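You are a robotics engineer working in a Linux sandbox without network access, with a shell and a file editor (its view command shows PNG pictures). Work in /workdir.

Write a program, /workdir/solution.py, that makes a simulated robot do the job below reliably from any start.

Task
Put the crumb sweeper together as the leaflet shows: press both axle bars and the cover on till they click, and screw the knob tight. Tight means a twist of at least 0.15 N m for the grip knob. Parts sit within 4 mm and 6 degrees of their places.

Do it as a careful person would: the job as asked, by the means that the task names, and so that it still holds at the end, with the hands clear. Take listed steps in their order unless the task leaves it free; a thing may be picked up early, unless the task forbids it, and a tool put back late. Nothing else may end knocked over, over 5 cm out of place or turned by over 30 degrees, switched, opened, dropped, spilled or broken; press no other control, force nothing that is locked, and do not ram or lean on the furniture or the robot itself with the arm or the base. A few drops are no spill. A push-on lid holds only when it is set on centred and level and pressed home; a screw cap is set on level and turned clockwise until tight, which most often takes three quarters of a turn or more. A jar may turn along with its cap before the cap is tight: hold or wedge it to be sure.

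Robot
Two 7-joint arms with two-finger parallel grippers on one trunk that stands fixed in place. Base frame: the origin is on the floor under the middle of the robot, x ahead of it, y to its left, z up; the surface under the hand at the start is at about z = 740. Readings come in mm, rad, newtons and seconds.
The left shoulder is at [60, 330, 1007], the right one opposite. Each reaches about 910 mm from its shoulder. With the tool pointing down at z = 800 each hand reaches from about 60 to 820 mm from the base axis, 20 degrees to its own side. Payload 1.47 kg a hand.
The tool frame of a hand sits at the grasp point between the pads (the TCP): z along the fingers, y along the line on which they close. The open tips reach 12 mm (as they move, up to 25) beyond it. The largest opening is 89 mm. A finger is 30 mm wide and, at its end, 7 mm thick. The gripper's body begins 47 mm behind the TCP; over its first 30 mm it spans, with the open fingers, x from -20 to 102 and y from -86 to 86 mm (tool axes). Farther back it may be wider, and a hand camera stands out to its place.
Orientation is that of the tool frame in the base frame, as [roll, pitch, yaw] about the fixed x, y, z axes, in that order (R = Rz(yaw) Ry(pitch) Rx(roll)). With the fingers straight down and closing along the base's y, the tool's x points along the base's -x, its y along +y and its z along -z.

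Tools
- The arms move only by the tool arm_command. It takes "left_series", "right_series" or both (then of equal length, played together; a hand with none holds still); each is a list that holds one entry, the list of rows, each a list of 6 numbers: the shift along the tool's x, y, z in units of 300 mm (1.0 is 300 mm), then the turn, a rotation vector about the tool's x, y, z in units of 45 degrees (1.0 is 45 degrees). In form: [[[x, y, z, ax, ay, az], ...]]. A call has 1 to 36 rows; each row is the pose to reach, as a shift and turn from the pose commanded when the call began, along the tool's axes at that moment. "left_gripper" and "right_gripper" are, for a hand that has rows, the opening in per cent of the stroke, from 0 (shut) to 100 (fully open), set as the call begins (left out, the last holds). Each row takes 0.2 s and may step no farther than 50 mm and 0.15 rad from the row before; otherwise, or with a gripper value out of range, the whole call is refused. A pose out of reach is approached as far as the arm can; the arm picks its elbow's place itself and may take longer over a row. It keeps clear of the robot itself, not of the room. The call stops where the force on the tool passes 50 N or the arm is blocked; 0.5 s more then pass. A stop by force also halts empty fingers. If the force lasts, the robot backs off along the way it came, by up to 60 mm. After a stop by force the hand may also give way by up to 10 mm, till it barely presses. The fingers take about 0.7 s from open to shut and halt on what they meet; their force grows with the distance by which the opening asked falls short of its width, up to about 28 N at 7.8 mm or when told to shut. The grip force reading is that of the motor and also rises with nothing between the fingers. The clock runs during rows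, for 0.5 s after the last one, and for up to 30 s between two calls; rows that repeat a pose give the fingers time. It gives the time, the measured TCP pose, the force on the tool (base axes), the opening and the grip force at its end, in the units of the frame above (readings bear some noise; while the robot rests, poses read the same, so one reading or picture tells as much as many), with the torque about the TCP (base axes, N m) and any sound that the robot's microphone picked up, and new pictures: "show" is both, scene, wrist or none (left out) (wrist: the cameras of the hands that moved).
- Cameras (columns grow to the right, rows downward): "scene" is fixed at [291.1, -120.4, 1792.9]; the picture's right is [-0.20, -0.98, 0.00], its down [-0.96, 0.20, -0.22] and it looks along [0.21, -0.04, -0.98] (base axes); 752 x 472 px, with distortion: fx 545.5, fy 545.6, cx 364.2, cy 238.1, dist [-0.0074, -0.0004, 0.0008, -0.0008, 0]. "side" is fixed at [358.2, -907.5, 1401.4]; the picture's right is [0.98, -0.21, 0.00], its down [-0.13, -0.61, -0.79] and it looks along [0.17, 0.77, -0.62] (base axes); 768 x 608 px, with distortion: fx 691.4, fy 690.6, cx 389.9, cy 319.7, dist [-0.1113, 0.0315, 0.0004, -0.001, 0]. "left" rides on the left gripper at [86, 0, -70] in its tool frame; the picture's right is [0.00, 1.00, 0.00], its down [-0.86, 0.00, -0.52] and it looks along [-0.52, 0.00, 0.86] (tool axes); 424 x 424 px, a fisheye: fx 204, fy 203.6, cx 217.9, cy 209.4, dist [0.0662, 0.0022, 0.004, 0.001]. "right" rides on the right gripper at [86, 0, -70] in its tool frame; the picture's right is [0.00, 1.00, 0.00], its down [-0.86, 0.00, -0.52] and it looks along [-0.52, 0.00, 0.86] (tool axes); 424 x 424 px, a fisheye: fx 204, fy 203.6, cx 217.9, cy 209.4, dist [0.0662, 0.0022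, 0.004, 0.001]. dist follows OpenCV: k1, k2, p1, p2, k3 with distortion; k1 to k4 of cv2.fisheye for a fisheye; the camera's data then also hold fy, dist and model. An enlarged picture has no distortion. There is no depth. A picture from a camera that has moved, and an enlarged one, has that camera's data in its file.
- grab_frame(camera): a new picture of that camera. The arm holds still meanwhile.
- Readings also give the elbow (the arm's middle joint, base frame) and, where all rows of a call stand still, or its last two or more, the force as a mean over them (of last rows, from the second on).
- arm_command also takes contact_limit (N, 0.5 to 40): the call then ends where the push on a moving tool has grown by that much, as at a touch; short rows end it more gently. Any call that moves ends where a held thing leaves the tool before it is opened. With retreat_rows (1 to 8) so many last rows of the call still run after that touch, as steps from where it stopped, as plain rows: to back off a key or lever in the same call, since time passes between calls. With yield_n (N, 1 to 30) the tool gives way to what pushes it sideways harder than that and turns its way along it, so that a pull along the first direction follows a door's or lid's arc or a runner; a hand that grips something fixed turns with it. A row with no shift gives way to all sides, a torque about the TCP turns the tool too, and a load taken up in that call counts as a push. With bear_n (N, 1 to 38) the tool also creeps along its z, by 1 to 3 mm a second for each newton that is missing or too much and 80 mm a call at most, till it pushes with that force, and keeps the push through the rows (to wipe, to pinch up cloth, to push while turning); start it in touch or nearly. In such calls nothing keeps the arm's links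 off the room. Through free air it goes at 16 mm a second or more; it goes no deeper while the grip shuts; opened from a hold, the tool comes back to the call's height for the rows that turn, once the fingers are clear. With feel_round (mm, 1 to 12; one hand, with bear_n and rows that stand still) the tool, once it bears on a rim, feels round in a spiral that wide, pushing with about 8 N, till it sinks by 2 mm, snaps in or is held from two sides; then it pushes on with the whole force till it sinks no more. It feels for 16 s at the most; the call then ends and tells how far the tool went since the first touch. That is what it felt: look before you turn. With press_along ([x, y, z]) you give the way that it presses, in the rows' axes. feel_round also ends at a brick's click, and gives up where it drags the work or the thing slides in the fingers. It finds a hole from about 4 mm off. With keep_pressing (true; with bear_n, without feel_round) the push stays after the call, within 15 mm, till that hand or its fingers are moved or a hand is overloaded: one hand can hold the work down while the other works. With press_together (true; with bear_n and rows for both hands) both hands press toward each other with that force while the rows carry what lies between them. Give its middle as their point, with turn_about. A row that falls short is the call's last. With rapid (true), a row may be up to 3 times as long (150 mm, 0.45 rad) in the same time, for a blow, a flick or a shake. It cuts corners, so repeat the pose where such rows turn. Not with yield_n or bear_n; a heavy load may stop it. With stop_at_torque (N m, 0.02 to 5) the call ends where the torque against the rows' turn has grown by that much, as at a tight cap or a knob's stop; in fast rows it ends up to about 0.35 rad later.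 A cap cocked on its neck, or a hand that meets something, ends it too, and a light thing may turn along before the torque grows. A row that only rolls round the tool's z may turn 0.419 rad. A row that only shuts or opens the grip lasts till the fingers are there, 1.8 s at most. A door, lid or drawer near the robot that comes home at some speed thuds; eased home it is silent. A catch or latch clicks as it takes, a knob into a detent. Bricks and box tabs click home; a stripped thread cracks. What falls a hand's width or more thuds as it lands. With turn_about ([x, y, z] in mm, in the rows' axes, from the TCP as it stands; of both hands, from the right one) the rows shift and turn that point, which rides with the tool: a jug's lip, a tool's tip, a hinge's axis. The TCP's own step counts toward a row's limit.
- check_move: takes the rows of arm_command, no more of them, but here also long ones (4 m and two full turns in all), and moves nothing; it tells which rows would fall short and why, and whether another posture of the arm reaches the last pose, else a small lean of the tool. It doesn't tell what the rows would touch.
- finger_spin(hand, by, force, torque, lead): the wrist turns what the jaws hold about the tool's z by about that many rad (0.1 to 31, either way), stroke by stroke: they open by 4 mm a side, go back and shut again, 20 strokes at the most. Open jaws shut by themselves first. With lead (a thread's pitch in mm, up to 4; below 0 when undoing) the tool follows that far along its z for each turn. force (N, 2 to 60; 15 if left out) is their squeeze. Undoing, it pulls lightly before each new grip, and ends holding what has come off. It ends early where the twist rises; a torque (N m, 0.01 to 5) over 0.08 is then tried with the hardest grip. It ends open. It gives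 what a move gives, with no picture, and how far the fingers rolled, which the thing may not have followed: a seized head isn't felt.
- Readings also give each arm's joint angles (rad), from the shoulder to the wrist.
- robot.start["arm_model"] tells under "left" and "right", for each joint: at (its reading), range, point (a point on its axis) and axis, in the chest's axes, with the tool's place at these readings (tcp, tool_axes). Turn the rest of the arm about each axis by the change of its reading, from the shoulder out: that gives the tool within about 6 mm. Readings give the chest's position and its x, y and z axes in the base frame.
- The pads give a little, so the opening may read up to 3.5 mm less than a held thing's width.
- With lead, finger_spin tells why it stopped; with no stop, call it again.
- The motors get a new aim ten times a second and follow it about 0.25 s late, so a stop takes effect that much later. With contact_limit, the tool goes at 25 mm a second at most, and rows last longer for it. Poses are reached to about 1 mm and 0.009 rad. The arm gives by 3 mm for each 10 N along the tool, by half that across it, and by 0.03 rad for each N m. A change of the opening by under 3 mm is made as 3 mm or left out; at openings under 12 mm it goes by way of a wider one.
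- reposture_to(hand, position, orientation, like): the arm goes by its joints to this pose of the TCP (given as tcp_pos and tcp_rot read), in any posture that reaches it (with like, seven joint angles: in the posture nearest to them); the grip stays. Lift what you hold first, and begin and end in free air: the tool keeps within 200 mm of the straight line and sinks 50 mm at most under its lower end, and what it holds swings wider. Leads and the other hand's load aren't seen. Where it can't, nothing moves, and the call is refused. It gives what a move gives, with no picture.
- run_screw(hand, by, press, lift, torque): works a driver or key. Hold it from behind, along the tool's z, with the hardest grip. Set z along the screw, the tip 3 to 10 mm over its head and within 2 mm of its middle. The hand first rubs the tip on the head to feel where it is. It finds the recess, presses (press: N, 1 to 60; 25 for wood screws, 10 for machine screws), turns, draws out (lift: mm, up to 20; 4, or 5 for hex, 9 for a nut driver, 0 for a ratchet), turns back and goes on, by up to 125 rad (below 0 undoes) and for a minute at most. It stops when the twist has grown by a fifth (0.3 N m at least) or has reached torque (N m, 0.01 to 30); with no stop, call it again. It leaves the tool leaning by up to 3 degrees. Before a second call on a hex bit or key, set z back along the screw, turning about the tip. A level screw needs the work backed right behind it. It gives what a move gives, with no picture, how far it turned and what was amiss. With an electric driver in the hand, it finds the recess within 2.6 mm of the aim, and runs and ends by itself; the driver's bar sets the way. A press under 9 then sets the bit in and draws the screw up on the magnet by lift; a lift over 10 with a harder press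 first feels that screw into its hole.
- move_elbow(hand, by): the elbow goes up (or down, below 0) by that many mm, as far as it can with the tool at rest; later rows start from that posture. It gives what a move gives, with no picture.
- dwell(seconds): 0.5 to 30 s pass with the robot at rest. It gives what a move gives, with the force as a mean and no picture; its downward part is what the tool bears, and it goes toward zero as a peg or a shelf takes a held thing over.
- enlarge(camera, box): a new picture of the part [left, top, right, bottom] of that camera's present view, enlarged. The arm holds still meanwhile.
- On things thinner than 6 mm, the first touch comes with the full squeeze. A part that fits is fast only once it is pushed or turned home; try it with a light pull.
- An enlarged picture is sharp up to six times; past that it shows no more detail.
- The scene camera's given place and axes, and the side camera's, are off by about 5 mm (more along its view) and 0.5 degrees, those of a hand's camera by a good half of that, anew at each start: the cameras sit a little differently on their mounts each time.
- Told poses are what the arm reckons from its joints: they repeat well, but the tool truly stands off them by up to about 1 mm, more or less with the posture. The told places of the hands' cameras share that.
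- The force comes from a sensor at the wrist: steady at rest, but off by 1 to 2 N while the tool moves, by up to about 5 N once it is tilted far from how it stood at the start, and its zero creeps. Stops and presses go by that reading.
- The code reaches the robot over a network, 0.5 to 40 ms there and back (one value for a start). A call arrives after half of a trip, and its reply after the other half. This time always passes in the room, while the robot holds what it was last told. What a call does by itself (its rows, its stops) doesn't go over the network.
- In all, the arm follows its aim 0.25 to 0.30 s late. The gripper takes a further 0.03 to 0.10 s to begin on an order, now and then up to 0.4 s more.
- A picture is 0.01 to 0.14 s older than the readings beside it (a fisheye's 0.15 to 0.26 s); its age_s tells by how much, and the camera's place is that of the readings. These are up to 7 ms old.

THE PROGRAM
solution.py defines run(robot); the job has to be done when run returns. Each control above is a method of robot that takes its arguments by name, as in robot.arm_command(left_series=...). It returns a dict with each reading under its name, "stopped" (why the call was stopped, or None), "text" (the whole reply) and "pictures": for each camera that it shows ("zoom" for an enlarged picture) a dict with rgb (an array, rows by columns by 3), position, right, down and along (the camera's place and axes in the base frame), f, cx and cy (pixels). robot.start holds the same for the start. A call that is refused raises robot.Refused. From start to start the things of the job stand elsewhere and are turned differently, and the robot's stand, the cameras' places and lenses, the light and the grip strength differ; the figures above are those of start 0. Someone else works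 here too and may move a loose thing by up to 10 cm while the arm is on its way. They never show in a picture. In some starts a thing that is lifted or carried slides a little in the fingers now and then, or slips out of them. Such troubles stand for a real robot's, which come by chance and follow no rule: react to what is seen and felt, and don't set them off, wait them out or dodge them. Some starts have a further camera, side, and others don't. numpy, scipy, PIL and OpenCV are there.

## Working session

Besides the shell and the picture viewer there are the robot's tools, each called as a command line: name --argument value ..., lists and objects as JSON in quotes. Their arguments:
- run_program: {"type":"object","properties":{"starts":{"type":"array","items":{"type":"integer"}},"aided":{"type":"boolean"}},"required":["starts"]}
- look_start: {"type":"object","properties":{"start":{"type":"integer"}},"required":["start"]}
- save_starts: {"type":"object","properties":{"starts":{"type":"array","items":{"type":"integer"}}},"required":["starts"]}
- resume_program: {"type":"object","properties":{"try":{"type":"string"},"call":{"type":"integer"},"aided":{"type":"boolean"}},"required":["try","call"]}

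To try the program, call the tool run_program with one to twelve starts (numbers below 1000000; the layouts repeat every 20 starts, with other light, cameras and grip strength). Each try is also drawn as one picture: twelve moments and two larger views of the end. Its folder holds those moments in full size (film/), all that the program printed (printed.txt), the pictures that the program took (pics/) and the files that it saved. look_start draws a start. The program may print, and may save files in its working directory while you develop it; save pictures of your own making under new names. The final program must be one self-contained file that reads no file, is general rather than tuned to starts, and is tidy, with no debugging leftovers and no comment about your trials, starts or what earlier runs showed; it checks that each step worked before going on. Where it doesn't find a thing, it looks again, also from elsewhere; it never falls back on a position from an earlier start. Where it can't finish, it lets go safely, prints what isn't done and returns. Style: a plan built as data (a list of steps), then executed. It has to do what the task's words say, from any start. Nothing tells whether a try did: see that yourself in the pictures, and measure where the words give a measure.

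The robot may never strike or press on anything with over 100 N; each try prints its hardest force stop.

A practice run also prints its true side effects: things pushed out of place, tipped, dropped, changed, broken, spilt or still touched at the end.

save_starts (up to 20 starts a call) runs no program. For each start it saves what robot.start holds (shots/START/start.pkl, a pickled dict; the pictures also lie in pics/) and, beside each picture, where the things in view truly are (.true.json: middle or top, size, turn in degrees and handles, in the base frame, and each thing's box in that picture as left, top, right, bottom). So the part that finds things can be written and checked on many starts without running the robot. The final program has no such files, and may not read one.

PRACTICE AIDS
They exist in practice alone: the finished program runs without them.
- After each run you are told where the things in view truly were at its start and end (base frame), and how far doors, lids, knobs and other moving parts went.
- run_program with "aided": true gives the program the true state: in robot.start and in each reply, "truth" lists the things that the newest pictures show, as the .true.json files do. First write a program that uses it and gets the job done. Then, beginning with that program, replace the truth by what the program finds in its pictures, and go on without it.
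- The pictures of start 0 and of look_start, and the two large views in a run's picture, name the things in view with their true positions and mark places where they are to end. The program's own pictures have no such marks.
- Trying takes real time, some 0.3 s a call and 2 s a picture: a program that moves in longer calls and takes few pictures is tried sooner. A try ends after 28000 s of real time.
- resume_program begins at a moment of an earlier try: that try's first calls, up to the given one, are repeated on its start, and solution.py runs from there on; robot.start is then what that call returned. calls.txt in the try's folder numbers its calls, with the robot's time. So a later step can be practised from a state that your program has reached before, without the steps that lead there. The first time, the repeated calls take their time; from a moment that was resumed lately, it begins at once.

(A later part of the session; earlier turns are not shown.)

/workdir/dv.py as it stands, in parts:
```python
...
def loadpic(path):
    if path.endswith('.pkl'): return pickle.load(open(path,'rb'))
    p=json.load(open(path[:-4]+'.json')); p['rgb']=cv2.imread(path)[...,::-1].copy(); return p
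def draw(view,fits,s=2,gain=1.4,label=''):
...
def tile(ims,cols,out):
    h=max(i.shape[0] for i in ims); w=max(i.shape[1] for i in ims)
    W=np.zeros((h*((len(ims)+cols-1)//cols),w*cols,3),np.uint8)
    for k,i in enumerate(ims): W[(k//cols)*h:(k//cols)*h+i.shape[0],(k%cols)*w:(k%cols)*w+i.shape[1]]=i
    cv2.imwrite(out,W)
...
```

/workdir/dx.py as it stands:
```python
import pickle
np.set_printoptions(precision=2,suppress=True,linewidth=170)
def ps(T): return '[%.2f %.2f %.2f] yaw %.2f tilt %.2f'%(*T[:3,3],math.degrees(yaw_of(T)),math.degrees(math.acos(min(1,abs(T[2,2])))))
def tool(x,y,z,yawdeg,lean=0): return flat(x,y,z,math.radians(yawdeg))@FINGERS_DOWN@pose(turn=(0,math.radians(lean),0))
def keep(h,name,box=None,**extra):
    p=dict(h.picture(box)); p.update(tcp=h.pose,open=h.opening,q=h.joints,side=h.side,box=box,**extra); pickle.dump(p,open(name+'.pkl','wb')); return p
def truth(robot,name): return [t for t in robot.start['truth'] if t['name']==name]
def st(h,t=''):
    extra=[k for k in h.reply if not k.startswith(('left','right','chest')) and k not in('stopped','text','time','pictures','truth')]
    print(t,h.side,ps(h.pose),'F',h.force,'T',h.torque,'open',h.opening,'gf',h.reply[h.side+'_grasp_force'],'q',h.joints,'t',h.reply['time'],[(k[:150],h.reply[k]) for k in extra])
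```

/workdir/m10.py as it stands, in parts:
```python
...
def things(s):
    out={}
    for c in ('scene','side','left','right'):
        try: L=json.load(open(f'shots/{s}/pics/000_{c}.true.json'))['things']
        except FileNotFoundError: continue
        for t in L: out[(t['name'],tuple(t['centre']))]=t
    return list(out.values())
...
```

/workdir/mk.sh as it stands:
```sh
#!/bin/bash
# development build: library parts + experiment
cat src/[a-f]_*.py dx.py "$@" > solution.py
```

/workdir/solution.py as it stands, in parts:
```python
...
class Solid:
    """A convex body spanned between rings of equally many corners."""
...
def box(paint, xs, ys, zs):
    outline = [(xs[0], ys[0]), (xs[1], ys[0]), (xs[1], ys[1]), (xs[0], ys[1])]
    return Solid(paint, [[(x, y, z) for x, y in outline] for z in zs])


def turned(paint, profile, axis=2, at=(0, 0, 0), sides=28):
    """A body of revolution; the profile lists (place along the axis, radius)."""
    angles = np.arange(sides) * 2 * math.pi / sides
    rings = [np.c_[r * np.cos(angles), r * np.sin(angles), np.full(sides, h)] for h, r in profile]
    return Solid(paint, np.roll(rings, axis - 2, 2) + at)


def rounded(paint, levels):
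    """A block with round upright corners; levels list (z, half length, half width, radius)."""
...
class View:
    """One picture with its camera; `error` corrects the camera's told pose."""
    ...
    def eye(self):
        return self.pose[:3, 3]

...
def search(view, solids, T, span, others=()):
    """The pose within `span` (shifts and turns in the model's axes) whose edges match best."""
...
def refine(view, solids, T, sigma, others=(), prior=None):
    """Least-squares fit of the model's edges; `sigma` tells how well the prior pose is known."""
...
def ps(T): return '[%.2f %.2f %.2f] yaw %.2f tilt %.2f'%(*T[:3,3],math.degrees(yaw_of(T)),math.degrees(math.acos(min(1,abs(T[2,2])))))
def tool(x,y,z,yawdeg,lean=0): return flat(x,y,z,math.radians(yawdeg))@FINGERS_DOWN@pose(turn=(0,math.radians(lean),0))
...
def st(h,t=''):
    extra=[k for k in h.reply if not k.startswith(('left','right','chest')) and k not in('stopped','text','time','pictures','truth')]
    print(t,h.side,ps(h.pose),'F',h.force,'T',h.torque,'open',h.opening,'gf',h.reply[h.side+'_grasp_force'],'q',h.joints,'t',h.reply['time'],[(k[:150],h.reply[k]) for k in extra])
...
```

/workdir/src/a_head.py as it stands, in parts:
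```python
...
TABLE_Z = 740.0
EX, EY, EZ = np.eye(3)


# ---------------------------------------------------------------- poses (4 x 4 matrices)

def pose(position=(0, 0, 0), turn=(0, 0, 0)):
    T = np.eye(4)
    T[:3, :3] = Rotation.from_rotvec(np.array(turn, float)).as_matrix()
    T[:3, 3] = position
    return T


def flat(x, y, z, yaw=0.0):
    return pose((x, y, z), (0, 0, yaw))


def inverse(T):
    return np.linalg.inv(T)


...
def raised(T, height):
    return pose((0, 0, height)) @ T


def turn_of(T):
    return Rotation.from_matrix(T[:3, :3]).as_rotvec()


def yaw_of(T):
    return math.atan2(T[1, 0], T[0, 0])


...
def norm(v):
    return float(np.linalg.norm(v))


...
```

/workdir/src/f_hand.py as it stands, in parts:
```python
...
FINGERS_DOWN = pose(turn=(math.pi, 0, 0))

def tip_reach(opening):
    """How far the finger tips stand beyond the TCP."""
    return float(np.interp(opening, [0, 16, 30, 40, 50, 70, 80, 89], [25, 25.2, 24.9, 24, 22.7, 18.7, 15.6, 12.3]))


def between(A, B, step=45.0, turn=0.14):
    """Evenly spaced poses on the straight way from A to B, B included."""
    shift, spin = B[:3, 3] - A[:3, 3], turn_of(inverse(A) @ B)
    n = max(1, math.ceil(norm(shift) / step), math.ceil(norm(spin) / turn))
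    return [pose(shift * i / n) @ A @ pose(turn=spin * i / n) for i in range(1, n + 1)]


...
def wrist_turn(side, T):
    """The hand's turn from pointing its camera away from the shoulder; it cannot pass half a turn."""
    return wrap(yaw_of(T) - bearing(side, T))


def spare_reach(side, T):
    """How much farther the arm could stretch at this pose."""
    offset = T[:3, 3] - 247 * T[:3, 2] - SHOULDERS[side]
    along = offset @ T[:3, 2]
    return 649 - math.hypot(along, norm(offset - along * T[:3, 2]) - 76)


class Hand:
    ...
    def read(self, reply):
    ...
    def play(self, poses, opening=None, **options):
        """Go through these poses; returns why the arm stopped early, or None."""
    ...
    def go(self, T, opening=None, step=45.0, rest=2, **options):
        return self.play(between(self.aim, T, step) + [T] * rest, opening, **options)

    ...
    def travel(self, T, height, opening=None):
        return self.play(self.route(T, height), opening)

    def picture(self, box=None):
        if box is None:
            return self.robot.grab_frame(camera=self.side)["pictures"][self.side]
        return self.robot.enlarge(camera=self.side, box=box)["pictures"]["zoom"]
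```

```bash
cd /workdir; cat > src/c_parts.py <<'E'


# ---------------------------------------------------------------- the parts (x is the long axis)

def slab(paint, outline, ys):
    return Solid(paint, [[(x, y, z) for x, z in outline] for y in ys])


def chassis_solids():
    notches = [(-77, 2.85, 6.6), (-19, 2.85, 9.8), (0, 4.35, 11), (19, 2.85, 9.8), (77, 2.85, 6.6)]
    stops = [-96] + [x + k * half for x, half, _ in notches for k in (-1, 1)] + [96]
    solids = []
    for s in SIDES:
        rail = (s * 36, s * 46)
        for a, b in zip(stops[::2], stops[1::2]):
            solids.append(slab("grey", [(a, 0), (b, 0), (b, 18), (b - 2, 20), (a + 2, 20), (a, 18)], rail))
        solids += [box("grey", (x - half, x + half), rail, (0, floor)) for x, half, floor in notches]
        solids += [turned("grey", [(20, 2), (26.2, 2), (27, 1.4)], at=(t * 49, s * 41, 0), sides=10) for t in SIDES]
        solids += [box("grey", (s * a, s * b), (-36, 36), (0, top))
                   for a, b, top in [(32, 34, 8), (34, 62, 3), (62, 64, 8), (92, 96, 8.3)]]
    return solids


def spindle_solids(body, radius, end, end_from, end_radius, bevel):
    solids = [turned(body, [(-end_from, radius), (end_from, radius)], 0)]
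    for s in SIDES:
        rim = [(end_from, -bevel), (end_from + bevel, 0), (34.9 - bevel, 0), (34.9, -bevel)]
        solids.append(turned(end, [(s * x, end_radius + r) for x, r in rim], 0))
        solids.append(turned("steel", [(s * 34.9, 2.5), (s * 44.4, 2.5), (s * 45, 1.9)], 0, sides=12))
    return solids


def finger_solids(opening, paint="black"):
    """The two fingers in the tool's axes; what lies farther back only hides things."""
    def blade(half, end, r):
        arc = [(half - r + r * math.cos(a), end - r + r * math.sin(a)) for a in np.arange(4) * math.pi / 6]
        return [(half, end - 40)] + arc + [(-x, z) for x, z in arc[::-1]] + [(-half, end - 40)]

    tip, y = tip_reach(opening), opening / 2
    solids = []
    for s in SIDES:
        solids += [slab(paint, blade(14.6, tip - 1.5, 3.2), (s * y, s * (y + 2))),
                   slab(paint, blade(15.6, tip, 4.1), (s * (y + 2), s * (y + 6.9))),
                   box(paint, (-7.7, 7.7), (s * (y + 6.9), s * (y + 13.85)), (tip - 45, tip - 11.8)),
                   box("unknown", (-22, 22), (s * (y - 1), s * (y + 45)), (-70, tip - 38))]
    return solids


def tip_reach(opening):
    """How far the finger tips stand beyond the TCP."""
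    return float(np.interp(opening, [0, 16, 30, 40, 50, 70, 80, 89], [25, 25.2, 24.9, 24, 22.7, 18.7, 15.6, 12.3]))


class Kind:
    """A kind of part. `rest` is its origin's height on the table; it is gripped across `width`
    with the finger tips at `tips`; `period` is the turn after which it looks the same."""

    def __init__(self, name, solids, width, tips, rest=0.0, period=math.pi):
        self.name, self.solids, self.rest, self.period = name, solids, rest, period
        self.width, self.tips = width, np.array(tips, float)
        corners = np.vstack([solid.corners for solid in solids])
        self.low, self.high = corners.min(0), corners.max(0)


CHASSIS = Kind("chassis", chassis_solids(), 10, (0, 41, 4))
AXLE = Kind("wheel axle", spindle_solids("white", 5, "black", 27, 9, 1), 10, (0, 0, -4.5), rest=9)
ROLLER = Kind("brush roller", spindle_solids("bristle", 11.5, "yellow", 31.7, 11.9, 0.65), 23, (0, 0, -4.5), rest=12)
COMB = Kind("comb", [box("green", (-35, 35), (-4, 4), (0, 22.8))]
            + [box("green", (s * 35, s * 45), (-4, 4), (4.6, 13.6)) for s in SIDES], 8, (0, 0, 15))
PAN = Kind("crumb pan", [rounded("blue", [(0, 33.7, 12.25, 2.5), (1.2, 34.9, 13.45, 3.7), (23.8, 34.9, 13.45, 3.7)])],
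           27, (0, 0, 16.5))
BAR = Kind("axle bar", [box("white", (-93, 93), (-5, 5), (0, 10))]
           + [turned("black", [(9, 2.6), (10.05, 2.6)], at=(s * 49, 0, 0), sides=12) for s in SIDES], 10, (0, 0, 3.5))
COVER = Kind("cover", [box("red", (-99.4, 99.4), (-49.35, 49.35), (0, 17.4)),
                       turned("red", [(17.4, 16.1), (31.5, 16.1), (32.5, 15.1)]),
                       turned("steel", [(32.5, 4), (43.2, 4), (44, 3.2)], sides=14)], 33, (0, 0, 19.5))
KNOB = Kind("grip knob", [turned("black", [(0, 14.5), (16, 14.5)]),
                          turned("black", [(16, 14.5), (22, 22), (32, 22), (35, 12)])], 44, (0, 0, 17), period=0)
E
python3 - <<'E'
import re
p='/workdir/src/f_hand.py'; s=open(p).read()
a=s.index('def tip_reach'); b=s.index('def between')
open(p,'w').write(s[:a]+s[b:])
p='/workdir/src/a_head.py'; s=open(p).read()
open(p,'w').write(s.replace("EX, EY, EZ = np.eye(3)\n","EX, EY, EZ = np.eye(3)\nSIDES = (1, -1)\nQUARTER = math.pi / 2\n"))
E
cat > e1.py <<'E'

def fitlog(t,f): print('   fit',t,ps(f.pose),'sup %.2f n %d'%(f.support,f.count))
def vw(h,name=None):
    p=h.picture()
    if name:
        q=dict(p); q.update(tcp=h.pose,open=h.opening,err=h.camera_error); pickle.dump(q,open(name+'.pkl','wb'))
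    return View(p,h.camera_error,[(finger_solids(h.opening,'unknown'),h.pose)])
def calibrate(h):
    h.grip(36); h.go(h.aim); v=View(h.picture()); S=finger_solids(h.opening)
    T=search(v,S,h.pose,[10,8,10,0,0,0]); f=refine(v,S,T,np.array([5,5,5,.003,.003,.003]),prior=h.pose)
    h.camera_error=inverse(v.told)@h.pose@inverse(f.pose)@v.told; print('cal',h.side,f.support,h.camera_error[:3,3],turn_of(h.camera_error))
def settle(h,T,tag=''):
    for i in range(4):
        off=inverse(h.pose)@T
        print('   settle',tag,off[:3,3],np.degrees(turn_of(off)))
        if norm(off[:2,3])<0.3 and norm(turn_of(off))<0.005: return
        h.play([h.aim@off]*3)
def run(robot):
    import sys; sys.stdout=open('log.txt','w',buffering=1)
    H={s:Hand(robot,s) for s in ('left','right')}
    park={'left':tool(380,520,1000,60),'right':tool(380,-520,1000,-60)}
    for s in H: H[s].travel(park[s],1000); calibrate(H[s])
    TR=[t for t in robot.grab_frame(camera='scene')['truth']]
    names={'wheel axle':AXLE,'brush roller':ROLLER,'brush comb':COMB,'crumb pan':PAN,'axle bar':BAR,'sweeper cover':COVER,'grip knob':KNOB,'sweeper chassis':CHASSIS}
    loose=[(names[t['name']],flat(*t['centre'][:2],740+names[t['name']].rest,math.radians(t['yaw']+(90 if names[t['name']] in(AXLE,ROLLER,COMB,PAN) else 0)))) for t in TR if t['name'] in names]
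    C=[T for k,T in loose if k is CHASSIS][0]
    fitted=[]; active=None
    Q=QUARTER
    plan=[(AXLE,flat(77,0,9.1,Q),16.5,3.5),(AXLE,flat(-77,0,9.1,Q),16.5,3.5),(ROLLER,flat(19,0,12.3,Q),21,1.5),(ROLLER,flat(-19,0,12.3,Q),21,1.5),(COMB,flat(0,0,6.4,Q),16,2),(PAN,flat(48,0,3,Q),26,3),(PAN,flat(-48,0,3,Q),26,3),(BAR,flat(0,41,20),9,0),(BAR,flat(0,-41,20),9,0)]
    for n,(kind,seat,entry,slack) in enumerate(plan):
        best=None
        for i,(k,P) in enumerate(loose):
            if k is not kind: continue
            for s in H:
                for a in (0,math.pi):
                    for b in (0,math.pi):
                        G=pose(kind.tips+EZ*tip_reach(kind.width))@FINGERS_DOWN
                        A=P@flat(0,0,0,a)@G; B=C@seat@flat(0,0,0,b)@G
                        cost=-min(spare_reach(s,A),spare_reach(s,B),80)+15*(abs(wrist_turn(s,A))**2+abs(wrist_turn(s,B))**2)+(0 if s==active else 20)
                        if best is None or cost<best[0]: best=(cost,i,s,P@flat(0,0,0,a),seat@flat(0,0,0,b),G)
        _,i,s,P,seat,G=best; loose.pop(i); h=H[s]
        print('==',n,kind.name,s,best[0])
        if active and active!=s: H[active].travel(park[active],900)
        active=s
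        h.travel(raised(P@G,50),860,kind.width+20); v=vw(h,f'p{n}_a')
        f=refine(v,kind.solids,search(v,kind.solids,P,[8,8,0,0,0,.15]),np.array([5,5,.7,.003,.003,.1])); fitlog('loose',f)
        P=flat(*f.pose[:2,3],740+kind.rest,yaw_of(f.pose))
        h.go(raised(P@G,20),rest=0); h.go(P@G,step=8,contact_limit=5); st(h,'down'); h.grip(0); st(h,'shut')
        grip=inverse(G)
        h.travel(raised(C@seat@G,40),830)
        for stage in range(2):
            v=vw(h,f'p{n}_b{stage}'); asm=[(k.solids,C@T) for k,T in fitted]
            others=[(CHASSIS.solids,C)]+asm
            U=h.pose@grip
            if stage==0: U=search(v,kind.solids,U,[4,0,4,0,.05,0],others)
            g=refine(v,kind.solids,U,np.array([3,.3,3,.005,.05,.01]),others,prior=h.pose@grip); grip=inverse(h.pose)@g.pose; fitlog('held',g._replace(pose=grip))
            others=asm+[(kind.solids,g.pose)]
            if stage==0: C=search(v,CHASSIS.solids,C,[6,6,0,0,0,.05],others)
            f=refine(v,CHASSIS.solids,C,np.array([3,3,1,.005,.005,.05]),others,prior=flat(*C[:2,3],740,yaw_of(C))); fitlog('chassis',f); C=f.pose
            T=C@seat@inverse(grip)
            h.go(raised(T,entry),step=10); 
            if stage: settle(h,raised(T,entry))
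        r=h.go(raised(T,-2),step=2.5,contact_limit=4,rest=1); st(h,'seat'); print(r); off=inverse(C@seat)@h.pose@grip; print('   off',off[:3,3],np.degrees(turn_of(off)))
        if slack: h.go(raised(h.aim,slack))
        h.grip(max(14,kind.width+5)); st(h,'open'); h.go(raised(h.aim,35)); v=vw(h,f'p{n}_c')
        f=refine(v,CHASSIS.solids,C,np.array([3,3,1,.005,.005,.05]),asm+[(kind.solids,C@seat)],prior=flat(*C[:2,3],740,yaw_of(C))); fitlog('chassis',f); C=f.pose
        g=refine(v,kind.solids,C@seat,np.array([2,2,2,.02,.05,.05]),asm+[(CHASSIS.solids,C)]); fitlog('seated',g._replace(pose=inverse(C@seat)@g.pose))
        fitted.append((kind,seat))
        if kind is BAR:
            B=C@seat@pose((0,0,10+25))@FINGERS_DOWN
            h.go(raised(B,12),0); h.go(raised(B,-1),step=2,contact_limit=3); st(h,'touch'); print('   above seat',h.pose[2,3]-B[2,3])
            for F in (10,20,30):
                h.play([h.aim]*8,bear_n=F); st(h,'press'); print('   above seat',h.pose[2,3]-B[2,3]); print(h.reply['text'])
            h.go(raised(B,40))
E
./mk.sh e1.py; python3 -c "exec(open('solution.py').read())"
```

```text
(no output)
```

run_program --starts '[9]' --aided true

```text
start 9: the program ran to its end; ended at 260 s after 186 calls; force stops 0; side effects: none; picture: runs/009_start9/film.png
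truly, at the start (base frame, mm): sweeper chassis middle [428.0, -85.0, 754.0], turned -97.0 degrees; wheel axle middle [406.0, 315.0, 749.0], turned -138.0 degrees; brush roller middle [584.0, -73.0, 752.0], turned -58.0 degrees; crumb pan middle [583.0, 293.0, 752.0], turned -59.0 degrees; wheel axle middle [343.0, 94.0, 749.0], turned 160.0 degrees; brush roller middle [477.0, 141.0, 752.0], turned 10.0 degrees; crumb pan middle [568.0, 159.0, 752.0], turned -83.0 degrees; brush comb middle [409.0, 132.0, 751.0], turned -167.0 degrees; axle bar middle [339.0, -83.0, 745.0], turned -83.0 degrees; axle bar middle [278.0, -13.0, 745.0], turned 93.0 degrees; sweeper cover middle [511.0, -363.0, 762.0], turned 61.0 degrees; grip knob middle [563.0, -191.0, 757.0], turned -95.0 degrees
truly, at the end (base frame, mm): sweeper chassis middle [429.0, -86.0, 754.0], turned -96.0 degrees; wheel axle middle [437.0, -10.0, 749.0], turned -96.0 degrees; brush roller middle [431.0, -67.0, 752.0], turned -96.0 degrees; crumb pan middle [433.0, -37.0, 763.0], turned -96.0 degrees; wheel axle middle [420.0, -163.0, 749.0], turned 84.0 degrees; brush roller middle [426.0, -105.0, 752.0], turned 84.0 degrees; crumb pan middle [424.0, -135.0, 755.0], turned -96.0 degrees; brush comb middle [428.0, -86.0, 758.0], turned 84.0 degrees; axle bar middle [469.0, -91.0, 765.0], turned -96.0 degrees; axle bar middle [376.0, -75.0, 745.0], turned 83.0 degrees; sweeper cover middle [511.0, -363.0, 762.0], turned 61.0 degrees; grip knob middle [563.0, -191.0, 757.0], turned -95.0 degrees; leaflet middle [804.0, -7.0, 873.0], turned -84.0 degrees; tasting cup middle [305.0, -840.0, 757.0], turned -90.0 degrees; funnel lid middle [395.0, -850.0, 748.0], turned -90.0 degrees; filter disc middle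 [490.0, -855.0, 767.0], turned -90.0 degrees
```

```bash
cd /workdir; cut -c1-210 runs/009_start9/log.txt | sed -e 's/ q \[[^]]*\]//' | head -190
```

```text
cal left 0.5878787878787879 [-0.18  0.14  4.52] [0. 0. 0.]
cal right 0.673469387755102 [ 3.16  3.12 -0.24] [-0.  0. -0.]
== 0 wheel axle right -54.40898988331615
   fit loose [344.99 92.72 748.11] yaw 70.54 tilt 0.05 sup 0.92 n 162
down right [344.70 92.50 769.50] yaw 70.70 tilt 0.15 F [ 0.1 -0.2 -0.1] T [0.02 0.01 0.  ] open 29.7 gf 0.0 t 28.2 []
shut right [344.70 92.50 769.70] yaw 70.70 tilt 0.15 F [ 0.1 -0.2  0.3] T [0.02 0.03 0.01] open 9.7 gf 28.2 t 29.6 []
   fit held [0.42 0.22 21.04] yaw 0.21 tilt 0.05 sup 0.79 n 94
   fit chassis [428.22 -85.26 739.93] yaw -97.40 tilt 0.36 sup 0.81 n 700
   fit held [0.72 0.49 20.97] yaw 0.50 tilt 0.36 sup 0.63 n 90
   fit chassis [428.09 -85.72 740.25] yaw -97.44 tilt 0.32 sup 0.79 n 650
   settle  [ 0.87 -0.08 -0.13] [-0.08  0.14  0.01]
   settle  [ 0.12  0.31 -0.33] [-0.08  0.14  0.01]
   settle  [0.4  0.27 0.57] [ 0.33 -0.44  0.01]
   settle  [-1.   -0.56 -0.24] [-0.08  0.14  0.01]
seat right [417.40 -161.30 771.70] yaw -6.93 tilt 0.56 F [0.3 0.  0.3] T [0.02 0.04 0.  ] open 9.7 gf 27.8 t 43.0 [('stopped in row 8 (right hand)', "the force on t
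stopped in row 8 (right hand): the force on the tool changed by as much as was asked; the commanded pose now lies on the row's line, as far along as the tool got
   off [0.15 0.28 1.56] [0.08 0.14 0.01]
open right [417.30 -161.10 774.60] yaw -6.93 tilt 0.56 F [ 0.1 -0.1 -0.3] T [0.   0.02 0.  ] open 14.3 gf 0.1 t 45.3 []
   fit chassis [428.56 -85.41 740.13] yaw -97.16 tilt 0.27 sup 0.79 n 714
   fit seated [0.17 -0.72 2.38] yaw -0.13 tilt 0.56 sup 0.63 n 139
== 1 wheel axle left -44.97945342597622
   fit loose [406.81 317.42 748.80] yaw -48.60 tilt 0.01 sup 0.91 n 176
down left [407.20 317.30 769.30] yaw -48.53 tilt 0.18 F [-0.1  0.4 -0.1] T [-0.06 -0.02  0.01] open 29.9 gf 0.1 t 57.0 []
shut left [407.20 317.30 769.30] yaw -48.53 tilt 0.18 F [0.1 0.3 0.3] T [-0.04  0.    0.01] open 9.7 gf 27.7 t 58.4 []
   fit held [0.68 -0.74 19.89] yaw -0.46 tilt 0.06 sup 0.80 n 93
   fit chassis [428.01 -84.07 740.99] yaw -97.21 tilt 0.31 sup 0.83 n 686
   fit held [0.66 -1.07 19.91] yaw 0.05 tilt 0.12 sup 0.64 n 107
   fit chassis [427.91 -84.45 740.83] yaw -97.10 tilt 0.33 sup 0.84 n 591
   settle  [-0.43  0.21 -0.18] [-0.1  -0.09 -0.34]
   settle  [ 0.51 -0.31 -0.28] [-0.16 -0.1   0.12]
   settle  [-0.36 -0.01 -0.28] [-0.03  0.36  0.18]
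   settle  [-0.22  0.37  0.82] [ 0.37 -0.21  0.18]
seat left [436.40 -9.20 771.90] yaw -7.39 tilt 0.29 F [ 0.1  0.5 -0.2] T [-0.06  0.01  0.01] open 9.7 gf 27.8 t 71.4 [('stopped in row 8 (left hand)', "the force on
stopped in row 8 (left hand): the force on the tool changed by as much as was asked; the commanded pose now lies on the row's line, as far along as the tool got
   off [-0.06 -0.22  2.22] [ 0.15 -0.09 -0.34]
open left [436.40 -9.60 775.80] yaw -6.88 tilt 0.29 F [ 0.   0.  -0.4] T [ 0.   -0.02  0.01] open 15.6 gf 0.2 t 73.7 []
   fit chassis [427.31 -84.62 740.47] yaw -97.31 tilt 0.26 sup 0.84 n 713
   fit seated [0.47 0.14 1.28] yaw 0.28 tilt 0.06 sup 0.62 n 139
== 2 brush roller left -57.53387604749406
   fit loose [478.46 143.32 752.50] yaw -79.88 tilt 0.03 sup 0.90 n 195
down left [478.00 144.10 772.30] yaw -79.93 tilt 0.39 F [-0.1  0.3  0. ] T [-0.04 -0.02  0.01] open 42.5 gf 0.2 t 81.4 []
shut left [478.00 144.00 772.50] yaw -79.81 tilt 0.34 F [0.2 0.2 0. ] T [-0.03  0.01  0.01] open 23.5 gf 28.1 t 82.5 []
   fit held [-0.66 -0.58 21.35] yaw 0.28 tilt 1.37 sup 0.85 n 191
   fit chassis [427.78 -84.71 741.49] yaw -97.33 tilt 0.23 sup 0.78 n 907
   fit held [-0.95 -1.10 21.68] yaw 0.25 tilt 1.48 sup 0.82 n 187
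   fit chassis [427.68 -84.23 741.58] yaw -97.38 tilt 0.10 sup 0.71 n 936
   settle  [-0.01 -0.42 -0.3 ] [-0.16 -0.08 -0.09]
   settle  [0.11 0.76 0.71] [0.42 0.2  0.42]
   settle  [-0.12 -0.51 -0.4 ] [-0.16 -0.08 -0.09]
   settle  [-0.12 -0.51 -0.4 ] [-0.16 -0.08 -0.09]
seat left [425.70 -104.20 790.70] yaw -7.33 tilt 1.89 F [-0.4 -0.4  0.6] T [-0.02 -0.03 -0.02] open 23.5 gf 27.5 t 95.4 [('stopped in row 6 (left hand)', "the force
stopped in row 6 (left hand): the force on the tool changed by as much as was asked; the commanded pose now lies on the row's line, as far along as the tool got
   off [ 0.34  0.02 15.1 ] [ 0.1  -0.48 -0.21]
open left [426.00 -104.20 792.10] yaw -7.16 tilt 1.38 F [ 0.   0.  -0.1] T [-0.01 -0.01  0.01] open 28.4 gf 0.0 t 97.7 []
   fit chassis [427.54 -84.05 740.65] yaw -97.07 tilt 0.33 sup 0.78 n 913
   fit seated [-0.86 0.09 0.05] yaw -0.02 tilt 0.69 sup 0.80 n 130
== 3 brush roller right -51.45420227254421
   fit loose [584.92 -74.39 751.21] yaw 31.95 tilt 0.03 sup 0.91 n 186
down right [584.70 -74.90 773.00] yaw 31.97 tilt 0.03 F [ 0.3 -0.2  0. ] T [0.02 0.04 0.  ] open 42.5 gf 0.1 t 110.5 []
shut right [584.70 -74.90 773.10] yaw 31.97 tilt 0.03 F [ 0.2 -0.2  0. ] T [0.03 0.02 0.  ] open 23.5 gf 27.8 t 111.9 []
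   fit held [-2.03 0.57 24.33] yaw -0.02 tilt 1.41 sup 0.79 n 180
   fit chassis [428.43 -85.96 739.84] yaw -97.13 tilt 0.56 sup 0.74 n 811
   fit held [-1.77 0.72 24.50] yaw -0.22 tilt 1.45 sup 0.77 n 180
   fit chassis [428.83 -86.22 740.10] yaw -97.12 tilt 0.54 sup 0.76 n 671
   settle  [-0.03  0.29 -0.31] [ 0.16 -0.2  -0.26]
   settle  [-0.15  0.1  -0.41] [-0.25  0.38  0.25]
   settle  [0.71 0.09 0.92] [ 0.16 -0.2  -0.26]
   settle  [-0.34  0.23 -0.32] [-0.37 -0.14  0.25]
seat right [432.80 -66.70 791.70] yaw -7.56 tilt 1.50 F [0.4 0.1 0. ] T [0.   0.01 0.01] open 23.5 gf 27.5 t 123.7 [('stopped in row 5 (right hand)', "the force on 
stopped in row 5 (right hand): the force on the tool changed by as much as was asked; the commanded pose now lies on the row's line, as far along as the tool got
   off [ 0.49  0.46 14.59] [-0.27  0.2  -0.21]
open right [432.50 -67.10 793.70] yaw -7.62 tilt 1.44 F [ 0.4 -0.2 -0.4] T [0.02 0.05 0.  ] open 27.5 gf 0.1 t 126.0 []
   fit chassis [428.47 -85.97 739.50] yaw -97.12 tilt 0.46 sup 0.77 n 737
   fit seated [0.01 0.26 -0.27] yaw 0.17 tilt 0.93 sup 0.75 n 112
== 4 comb right -60.94447190623511
   fit loose [410.37 132.49 739.98] yaw 102.57 tilt 0.02 sup 0.44 n 100
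down right [409.30 132.10 780.10] yaw 102.79 tilt 0.24 F [ 0.1 -0.1  0.1] T [0.02 0.01 0.01] open 27.5 gf 0.0 t 134.1 []
shut right [409.40 132.20 780.20] yaw 102.79 tilt 0.24 F [0.3 0.  0.3] T [0.   0.03 0.01] open 7.9 gf 28.0 t 135.2 []
   fit held [1.34 0.31 41.43] yaw 0.37 tilt 3.37 sup 0.64 n 33
   fit chassis [428.53 -85.81 739.89] yaw -97.10 tilt 0.53 sup 0.75 n 803
   fit held [0.96 0.48 41.84] yaw 0.66 tilt 4.17 sup 0.37 n 71
   fit chassis [428.37 -86.34 739.92] yaw -97.18 tilt 0.50 sup 0.62 n 843
   settle  [ 0.35 -0.52  0.46] [ 0.07  0.03 -0.28]
   settle  [-0.58 -0.41 -0.31] [0.03 0.03 0.24]
   settle  [-0.25  0.56 -0.59] [0.03 0.03 0.24]
   settle  [0.59 0.66 0.47] [ 0.07 -0.03 -0.28]
seat right [424.20 -85.70 789.40] yaw -6.30 tilt 4.42 F [ 0.1 -0.2 -0.2] T [0.01 0.05 0.01] open 7.9 gf 27.6 t 149.7 [('stopped in row 9 (right hand)', "the force o
stopped in row 9 (right hand): the force on the tool changed by as much as was asked; the commanded pose now lies on the row's line, as far along as the tool got
   off [-0.01 -0.09  1.43] [-0.05 -0.02  0.23]
open right [424.30 -85.90 791.20] yaw -6.30 tilt 4.42 F [ 0.2 -0.1 -0.3] T [0.02 0.03 0.01] open 14.1 gf 0.0 t 151.7 []
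   fit chassis [428.52 -86.53 739.70] yaw -96.64 tilt 0.50 sup 0.81 n 734
   fit seated [0.58 0.02 1.25] yaw 0.23 tilt 1.26 sup 0.38 n 99
== 5 crumb pan left -47.52862965091549
   fit loose [566.76 159.48 740.34] yaw 6.34 tilt 0.04 sup 0.86 n 117
down left [566.10 160.30 780.30] yaw 6.47 tilt 0.40 F [0.  0.2 0. ] T [-0.03 -0.02  0.01] open 47.3 gf 0.0 t 162.7 []
shut left [566.10 160.40 780.40] yaw 6.47 tilt 0.40 F [0.2 0.2 0. ] T [-0.04  0.02  0.  ] open 26.8 gf 28.3 t 164.1 []
   fit held [3.79 -0.57 38.00] yaw -0.32 tilt 1.32 sup 0.72 n 90
   fit chassis [427.96 -84.91 741.49] yaw -96.94 tilt 0.27 sup 0.84 n 665
   fit held [1.94 -0.97 39.23] yaw 0.12 tilt 0.64 sup 0.72 n 94
   fit chassis [427.79 -85.46 741.57] yaw -96.91 tilt 0.30 sup 0.83 n 674
   settle  [ 0.75  0.42 -1.38] [-0.12  0.26 -0.21]
   settle  [-0.42 -0.23  0.93] [ 0.17 -0.37  0.31]
   settle  [ 0.44 -0.54 -0.16] [-0.12  0.26 -0.21]
   settle  [-0.42  0.68 -0.17] [-0.12  0.26 -0.21]
seat left [420.00 -133.80 787.60] yaw -6.53 tilt 0.44 F [ 0.2 -0.1 -0.1] T [0.02 0.01 0.01] open 26.8 gf 27.5 t 177.8 [('stopped in row 12 (left hand)', "the force 
stopped in row 12 (left hand): the force on the tool changed by as much as was asked; the commanded pose now lies on the row's line, as far along as the tool got
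   off [-0.11  0.32  3.84] [ 0.   -0.02  0.25]
open left [420.30 -134.30 791.70] yaw -6.47 tilt 0.34 F [ 0.1  0.1 -0.1] T [-0.01  0.    0.01] open 31.9 gf 0.0 t 180.2 []
   fit chassis [427.67 -83.79 741.45] yaw -96.74 tilt 0.24 sup 0.86 n 714
   fit seated [1.30 -1.16 0.11] yaw -0.11 tilt 1.97 sup 0.97 n 64
== 6 crumb pan left -67.87119807426487
   fit loose [582.53 293.12 740.17] yaw 30.58 tilt 0.03 sup 0.84 n 116
down left [583.70 292.40 782.10] yaw 30.60 tilt 0.09 F [-0.1  0.   0.1] T [ 0.   -0.02  0.01] open 46.9 gf 0.0 t 187.9 []
shut left [583.70 292.40 782.10] yaw 30.60 tilt 0.09 F [-0.2  0.1  0.1] T [-0.02 -0.03  0.01] open 27.3 gf 28.0 t 189.3 []
   fit held [-3.43 -0.50 43.41] yaw 0.47 tilt 1.27 sup 0.70 n 93
   fit chassis [427.19 -83.57 741.09] yaw -96.70 tilt 0.16 sup 0.84 n 573
   fit held [-3.00 -0.85 43.30] yaw 0.93 tilt 1.14 sup 0.74 n 95
   fit chassis [427.14 -83.87 740.91] yaw -96.78 tilt 0.20 sup 0.80 n 578
   settle  [-0.17  0.46  0.67] [ 0.17 -0.15 -0.04]
   settle  [ 0.66 -0.53 -0.41] [ 0.17 -0.15 -0.04]
   settle  [-0.34 -0.22  0.57] [-0.34 -0.04 -0.04]
   settle  [ 0.17  0.63 -0.42] [ 0.29  0.36 -0.05]
seat left [435.10 -37.90 801.50] yaw -5.90 tilt 1.50 F [ 0.  -0.1  0.6] T [ 0.   -0.01  0.02] open 27.3 gf 28.0 t 202.1 [('stopped in row 7 (left hand)', "the force
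stopped in row 7 (left hand): the force on the tool changed by as much as was asked; the commanded pose now lies on the row's line, as far along as the tool got
   off [ 0.51 -0.02 14.18] [ 0.35 -0.03 -0.04]
open left [435.30 -37.80 804.50] yaw -5.90 tilt 1.50 F [-0.1  0.1 -0.2] T [-0.02 -0.02  0.01] open 31.9 gf 0.0 t 204.3 []
   fit chassis [426.92 -83.82 740.81] yaw -96.74 tilt 0.26 sup 0.83 n 565
   fit seated [1.19 1.56 3.63] yaw 0.19 tilt 3.88 sup 0.67 n 89
== 7 axle bar left -64.8264434534475
   fit loose [339.89 -80.48 740.22] yaw -83.60 tilt 0.03 sup 1.00 n 206
down left [340.00 -80.80 768.40] yaw -83.42 tilt 0.30 F [-0.1  0.1  0.2] T [-0.02 -0.03  0.02] open 28.8 gf 0.1 t 211.7 []
shut left [340.00 -80.80 768.40] yaw -83.42 tilt 0.30 F [-0.1  0.   0.2] T [ 0.   -0.03  0.01] open 9.9 gf 27.6 t 212.8 []
   fit held [-0.38 -0.60 28.04] yaw 0.08 tilt 0.23 sup 1.00 n 164
   fit chassis [429.73 -83.12 740.58] yaw -96.92 tilt 0.01 sup 0.68 n 210
   fit held [0.28 -0.56 27.19] yaw 0.23 tilt 0.18 sup 0.99 n 165
   fit chassis [429.71 -82.95 740.95] yaw -96.79 tilt 0.22 sup 0.86 n 227
   settle  [-0.24 -0.03 -0.23] [ 0.01  0.31 -0.04]
   settle  [-0.14 -0.04 -0.23] [-0.1  -0.15 -0.04]
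seat left [470.10 -87.50 795.30] yaw -96.60 tilt 0.36 F [ 0.1 -0.1  0.2] T [ 0.   -0.02  0.02] open 9.9 gf 27.8 t 220.7 [('stopped in row 3 (left hand)', "the force
stopped in row 3 (left hand): the force on the tool changed by as much as was asked; the commanded pose now lies on the row's line, as far along as the tool got
   off [0.19 0.42 7.07] [ 0.1  -0.15 -0.04]
open left [470.20 -87.50 795.40] yaw -96.60 tilt 0.36 F [0.2 0.  0.5] T [-0.01 -0.03  0.01] open 14.7 gf 0.0 t 221.9 []
   fit chassis [429.73 -82.72 741.26] yaw -96.79 tilt 0.13 sup 0.69 n 283
   fit seated [0.51 -0.54 1.08] yaw -0.04 tilt 0.10 sup 1.00 n 212
touch left [470.10 -87.00 797.10] yaw -96.60 tilt 0.35 F [-0.1  0.2  0.5] T [-0.04 -0.03  0.01] open 0.0 gf 21.9 t 226.5 [('stopped in row 8 (left hand)', "the forc
   above seat 0.7769818482271376
press left [471.20 -88.30 796.70] yaw -96.60 tilt 0.32 F [-1.9  2.   9.2] T [ 0.12 -0.02  0.01] open 0.0 gf 22.3 t 228.6 []
   above seat 0.3769818482271603
time: 228.6
left_tcp_pos: [471.2, -88.3, 796.7]
left_tcp_rot: [-3.139, -0.005, -1.686]
left_contact_force: [-1.9, 2.0, 9.2]
left_mean force: [-1.66, 1.83, 8.96]
left_torque: [0.12, -0.02, 0.01]
left_opening: 0.0
left_grasp_force: 22.3
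left_joint angles: [0.586, 0.606, 0.241, 1.73, -0.183, 0.824, -0.777]
left_elbow: [226.9, 204.0, 1218.9]
right_tcp_pos: [380.0, -519.9, 1000.6]
right_tcp_rot: [3.138, 0.0, -1.044]
right_contact_force: [0.0, 0.0, 0.0]
right_mean force: [0.05, -0.05, 0.0]
right_torque: [0.0, 0.01, 0.01]
right_opening: 14.1
right_grasp_force: 0.0
right_joint angles: [0.442, -0.539, -0.815, 2.274, -0.403, 1.285, 0.867]
right_elbow: [-32.0, -415.9, 1277.0]
left joints allow a turn about the tool's z of: [2.618, -4.538]
chest position: [-0.2, 0.1, 1006.9]
chest axes: [[1.0, 0.0, 0.0002], [0.0, 1.0, -0.0001], [-0.0002, 0.0001, 1.0]]
press left [472.10 -89.30 796.60] yaw -96.60 tilt 0.55 F [-4.3  4.4 20.6] T [0.19 0.1  0.03] open 0.0 gf 22.0 t 230.8 []
   above seat 0.27698184822713756
time: 230.8
left_tcp_pos: [472.1, -89.3, 796.6]
left_tcp_rot: [-3.135, -0.007, -1.686]
left_contact_force: [-4.3, 4.4, 20.6]
left_mean force: [-3.92, 4.01, 18.54]
left_torque: [0.19, 0.1, 0.03]
left_opening: 0.0
left_grasp_force: 22.0
left_joint angles: [0.586, 0.607, 0.241, 1.73, -0.185, 0.817, -0.775]
left_elbow: [226.8, 204.0, 1218.0]
right_tcp_pos: [379.8, -519.8, 1000.7]
right_tcp_rot: [3.138, 0.0, -1.044]
right_contact_force: [0.1, -0.2, -0.1]
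right_mean force: [0.05, -0.06, 0.02]
right_torque: [0.01, 0.01, 0.01]
right_opening: 14.1
right_grasp_force: 0.0
right_joint angles: [0.442, -0.539, -0.815, 2.274, -0.403, 1.285, 0.867]
```

View /workdir/runs/009_start9/film.png

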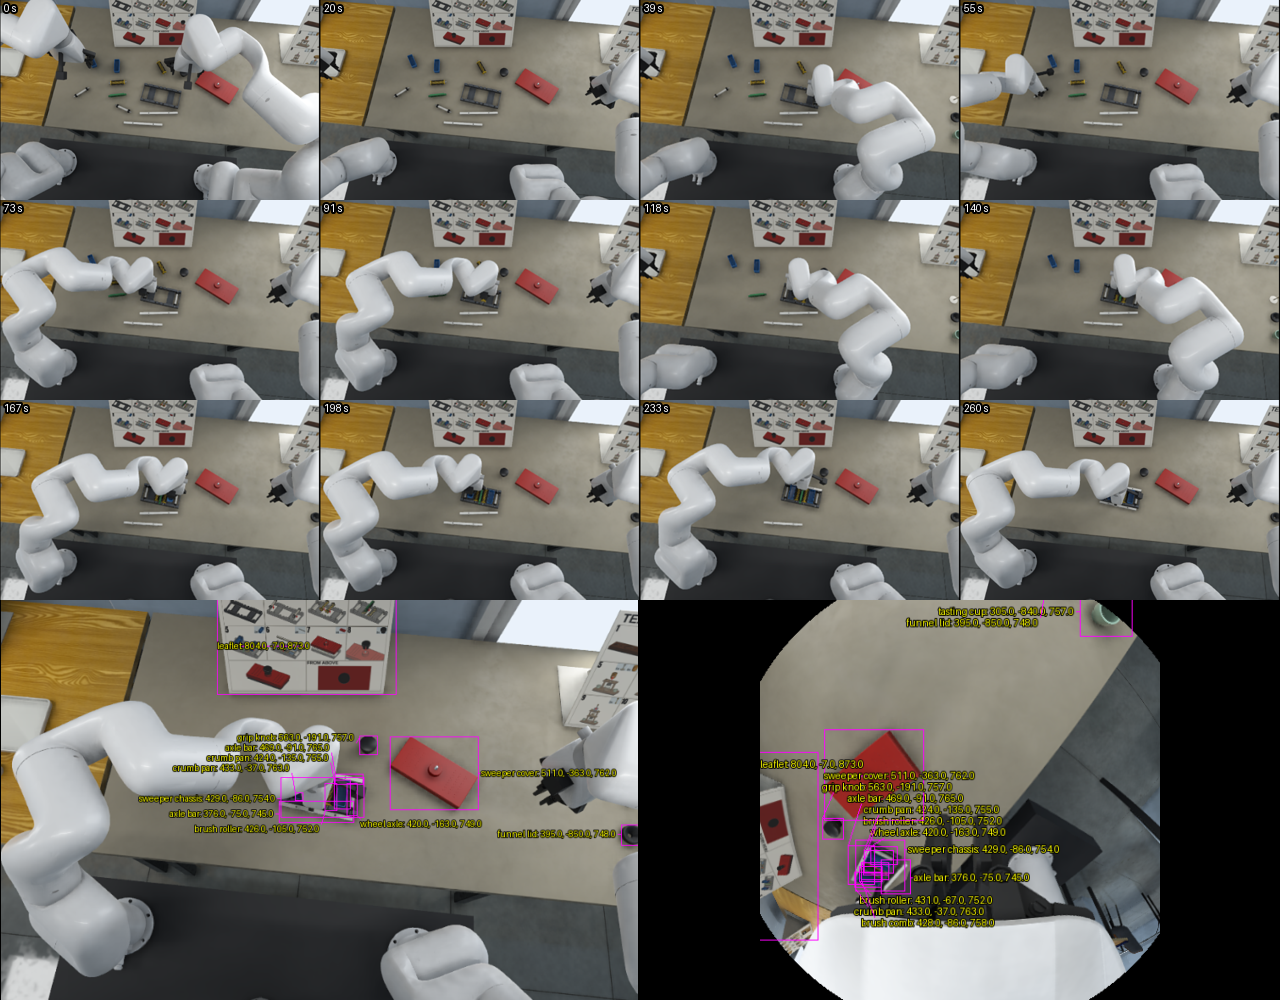

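```bash
cd /workdir; cut -c1-250 runs/009_start9/log.txt | sed -e 's/ q \[[^]]*\]//' | tail -n +190 | grep -v -E '^(left_|right_|chest|time|left joints)' ; cat > m11.py <<'E'
exec(open('dv.py').read())
ims=[]
for n in sys.argv[2:]:
    p=loadpic(f'runs/{sys.argv[1]}/{n}.pkl'); ims.append(draw(View(p),[],1.2,1.5,n))
tile(ims,4,'v/a.png')
E
python3 m11.py 009_start9 p0_b1 p2_b1 p4_b1 p6_b1 p6_c p7_b1 p8_b0 p8_b1
```

```text
press left [473.40 -90.50 795.40] yaw -96.60 tilt 0.73 F [-6.1  6.6 29.8] T [0.33 0.13 0.02] open 0.0 gf 22.2 t 232.9 [('heard', 'snap')]
   above seat -0.9230181517729079
heard: snap
== 8 axle bar left -66.50539788126424
   fit loose [279.71 -10.70 740.22] yaw -87.75 tilt 0.03 sup 1.00 n 207
down left [280.30 -10.20 768.60] yaw -87.72 tilt 0.25 F [-0.1  0.1 -0.1] T [-0.02 -0.02  0.01] open 29.9 gf 0.1 t 239.1 []
shut left [280.30 -10.20 768.50] yaw -87.72 tilt 0.25 F [-0.2  0.  -0.1] T [ 0.   -0.03  0.01] open 9.9 gf 27.8 t 240.4 []
   fit held [-0.07 -0.13 27.99] yaw 0.30 tilt 0.03 sup 1.00 n 156
   fit chassis [436.14 -79.87 740.12] yaw -96.34 tilt 0.01 sup 0.36 n 117
   fit held [-0.24 -0.39 28.08] yaw 0.23 tilt 0.16 sup 1.00 n 171
   fit chassis [435.51 -79.25 742.07] yaw -96.26 tilt 0.24 sup 0.50 n 157
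   settle  [-0.05  0.05  0.62] [-0.18  0.09 -0.17]
seat left [394.70 -75.30 797.80] yaw -96.20 tilt 0.21 F [0.  0.1 0.4] T [-0.01 -0.03  0.01] open 9.9 gf 27.9 t 247.2 [('stopped in row 3 (left hand)', "the force on the tool changed by as much as was aske
stopped in row 3 (left hand): the force on the tool changed by as much as was asked; the commanded pose now lies on the row's line, as far along as the tool got
   off [0.4  0.48 7.62] [ 0.18  0.09 -0.17]
open left [394.40 -75.00 797.50] yaw -96.20 tilt 0.21 F [0.  0.  0.1] T [-0.01 -0.01  0.01] open 14.7 gf 0.0 t 248.3 []
   fit chassis [435.55 -79.75 739.78] yaw -96.42 tilt 0.03 sup 0.53 n 194
   fit seated [0.22 0.89 9.28] yaw -0.10 tilt 0.13 sup 0.99 n 216
touch left [394.90 -75.50 804.40] yaw -96.20 tilt 0.34 F [0.  0.2 0.3] T [-0.04 -0.02  0.01] open 0.0 gf 22.0 t 252.0 [('stopped in row 4 (left hand)', "the force on the tool changed by as much as was ask
   above seat 9.61641629533176
press left [395.70 -76.30 804.10] yaw -96.20 tilt 0.23 F [-1.5  2.8 10.3] T [ 0.03 -0.02  0.04] open 0.0 gf 22.4 t 254.2 []
   above seat 9.316416295331805
press left [396.30 -77.00 803.90] yaw -96.09 tilt 0.27 F [-3.3  5.6 20.7] T [0.19 0.04 0.07] open 0.0 gf 21.7 t 256.3 []
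   above seat 9.11641629533176
press left [397.20 -78.30 804.00] yaw -95.97 tilt 0.52 F [-4.6  6.6 30.2] T [0.31 0.05 0.13] open 0.0 gf 21.8 t 258.4 []
   above seat 9.216416295331783
```

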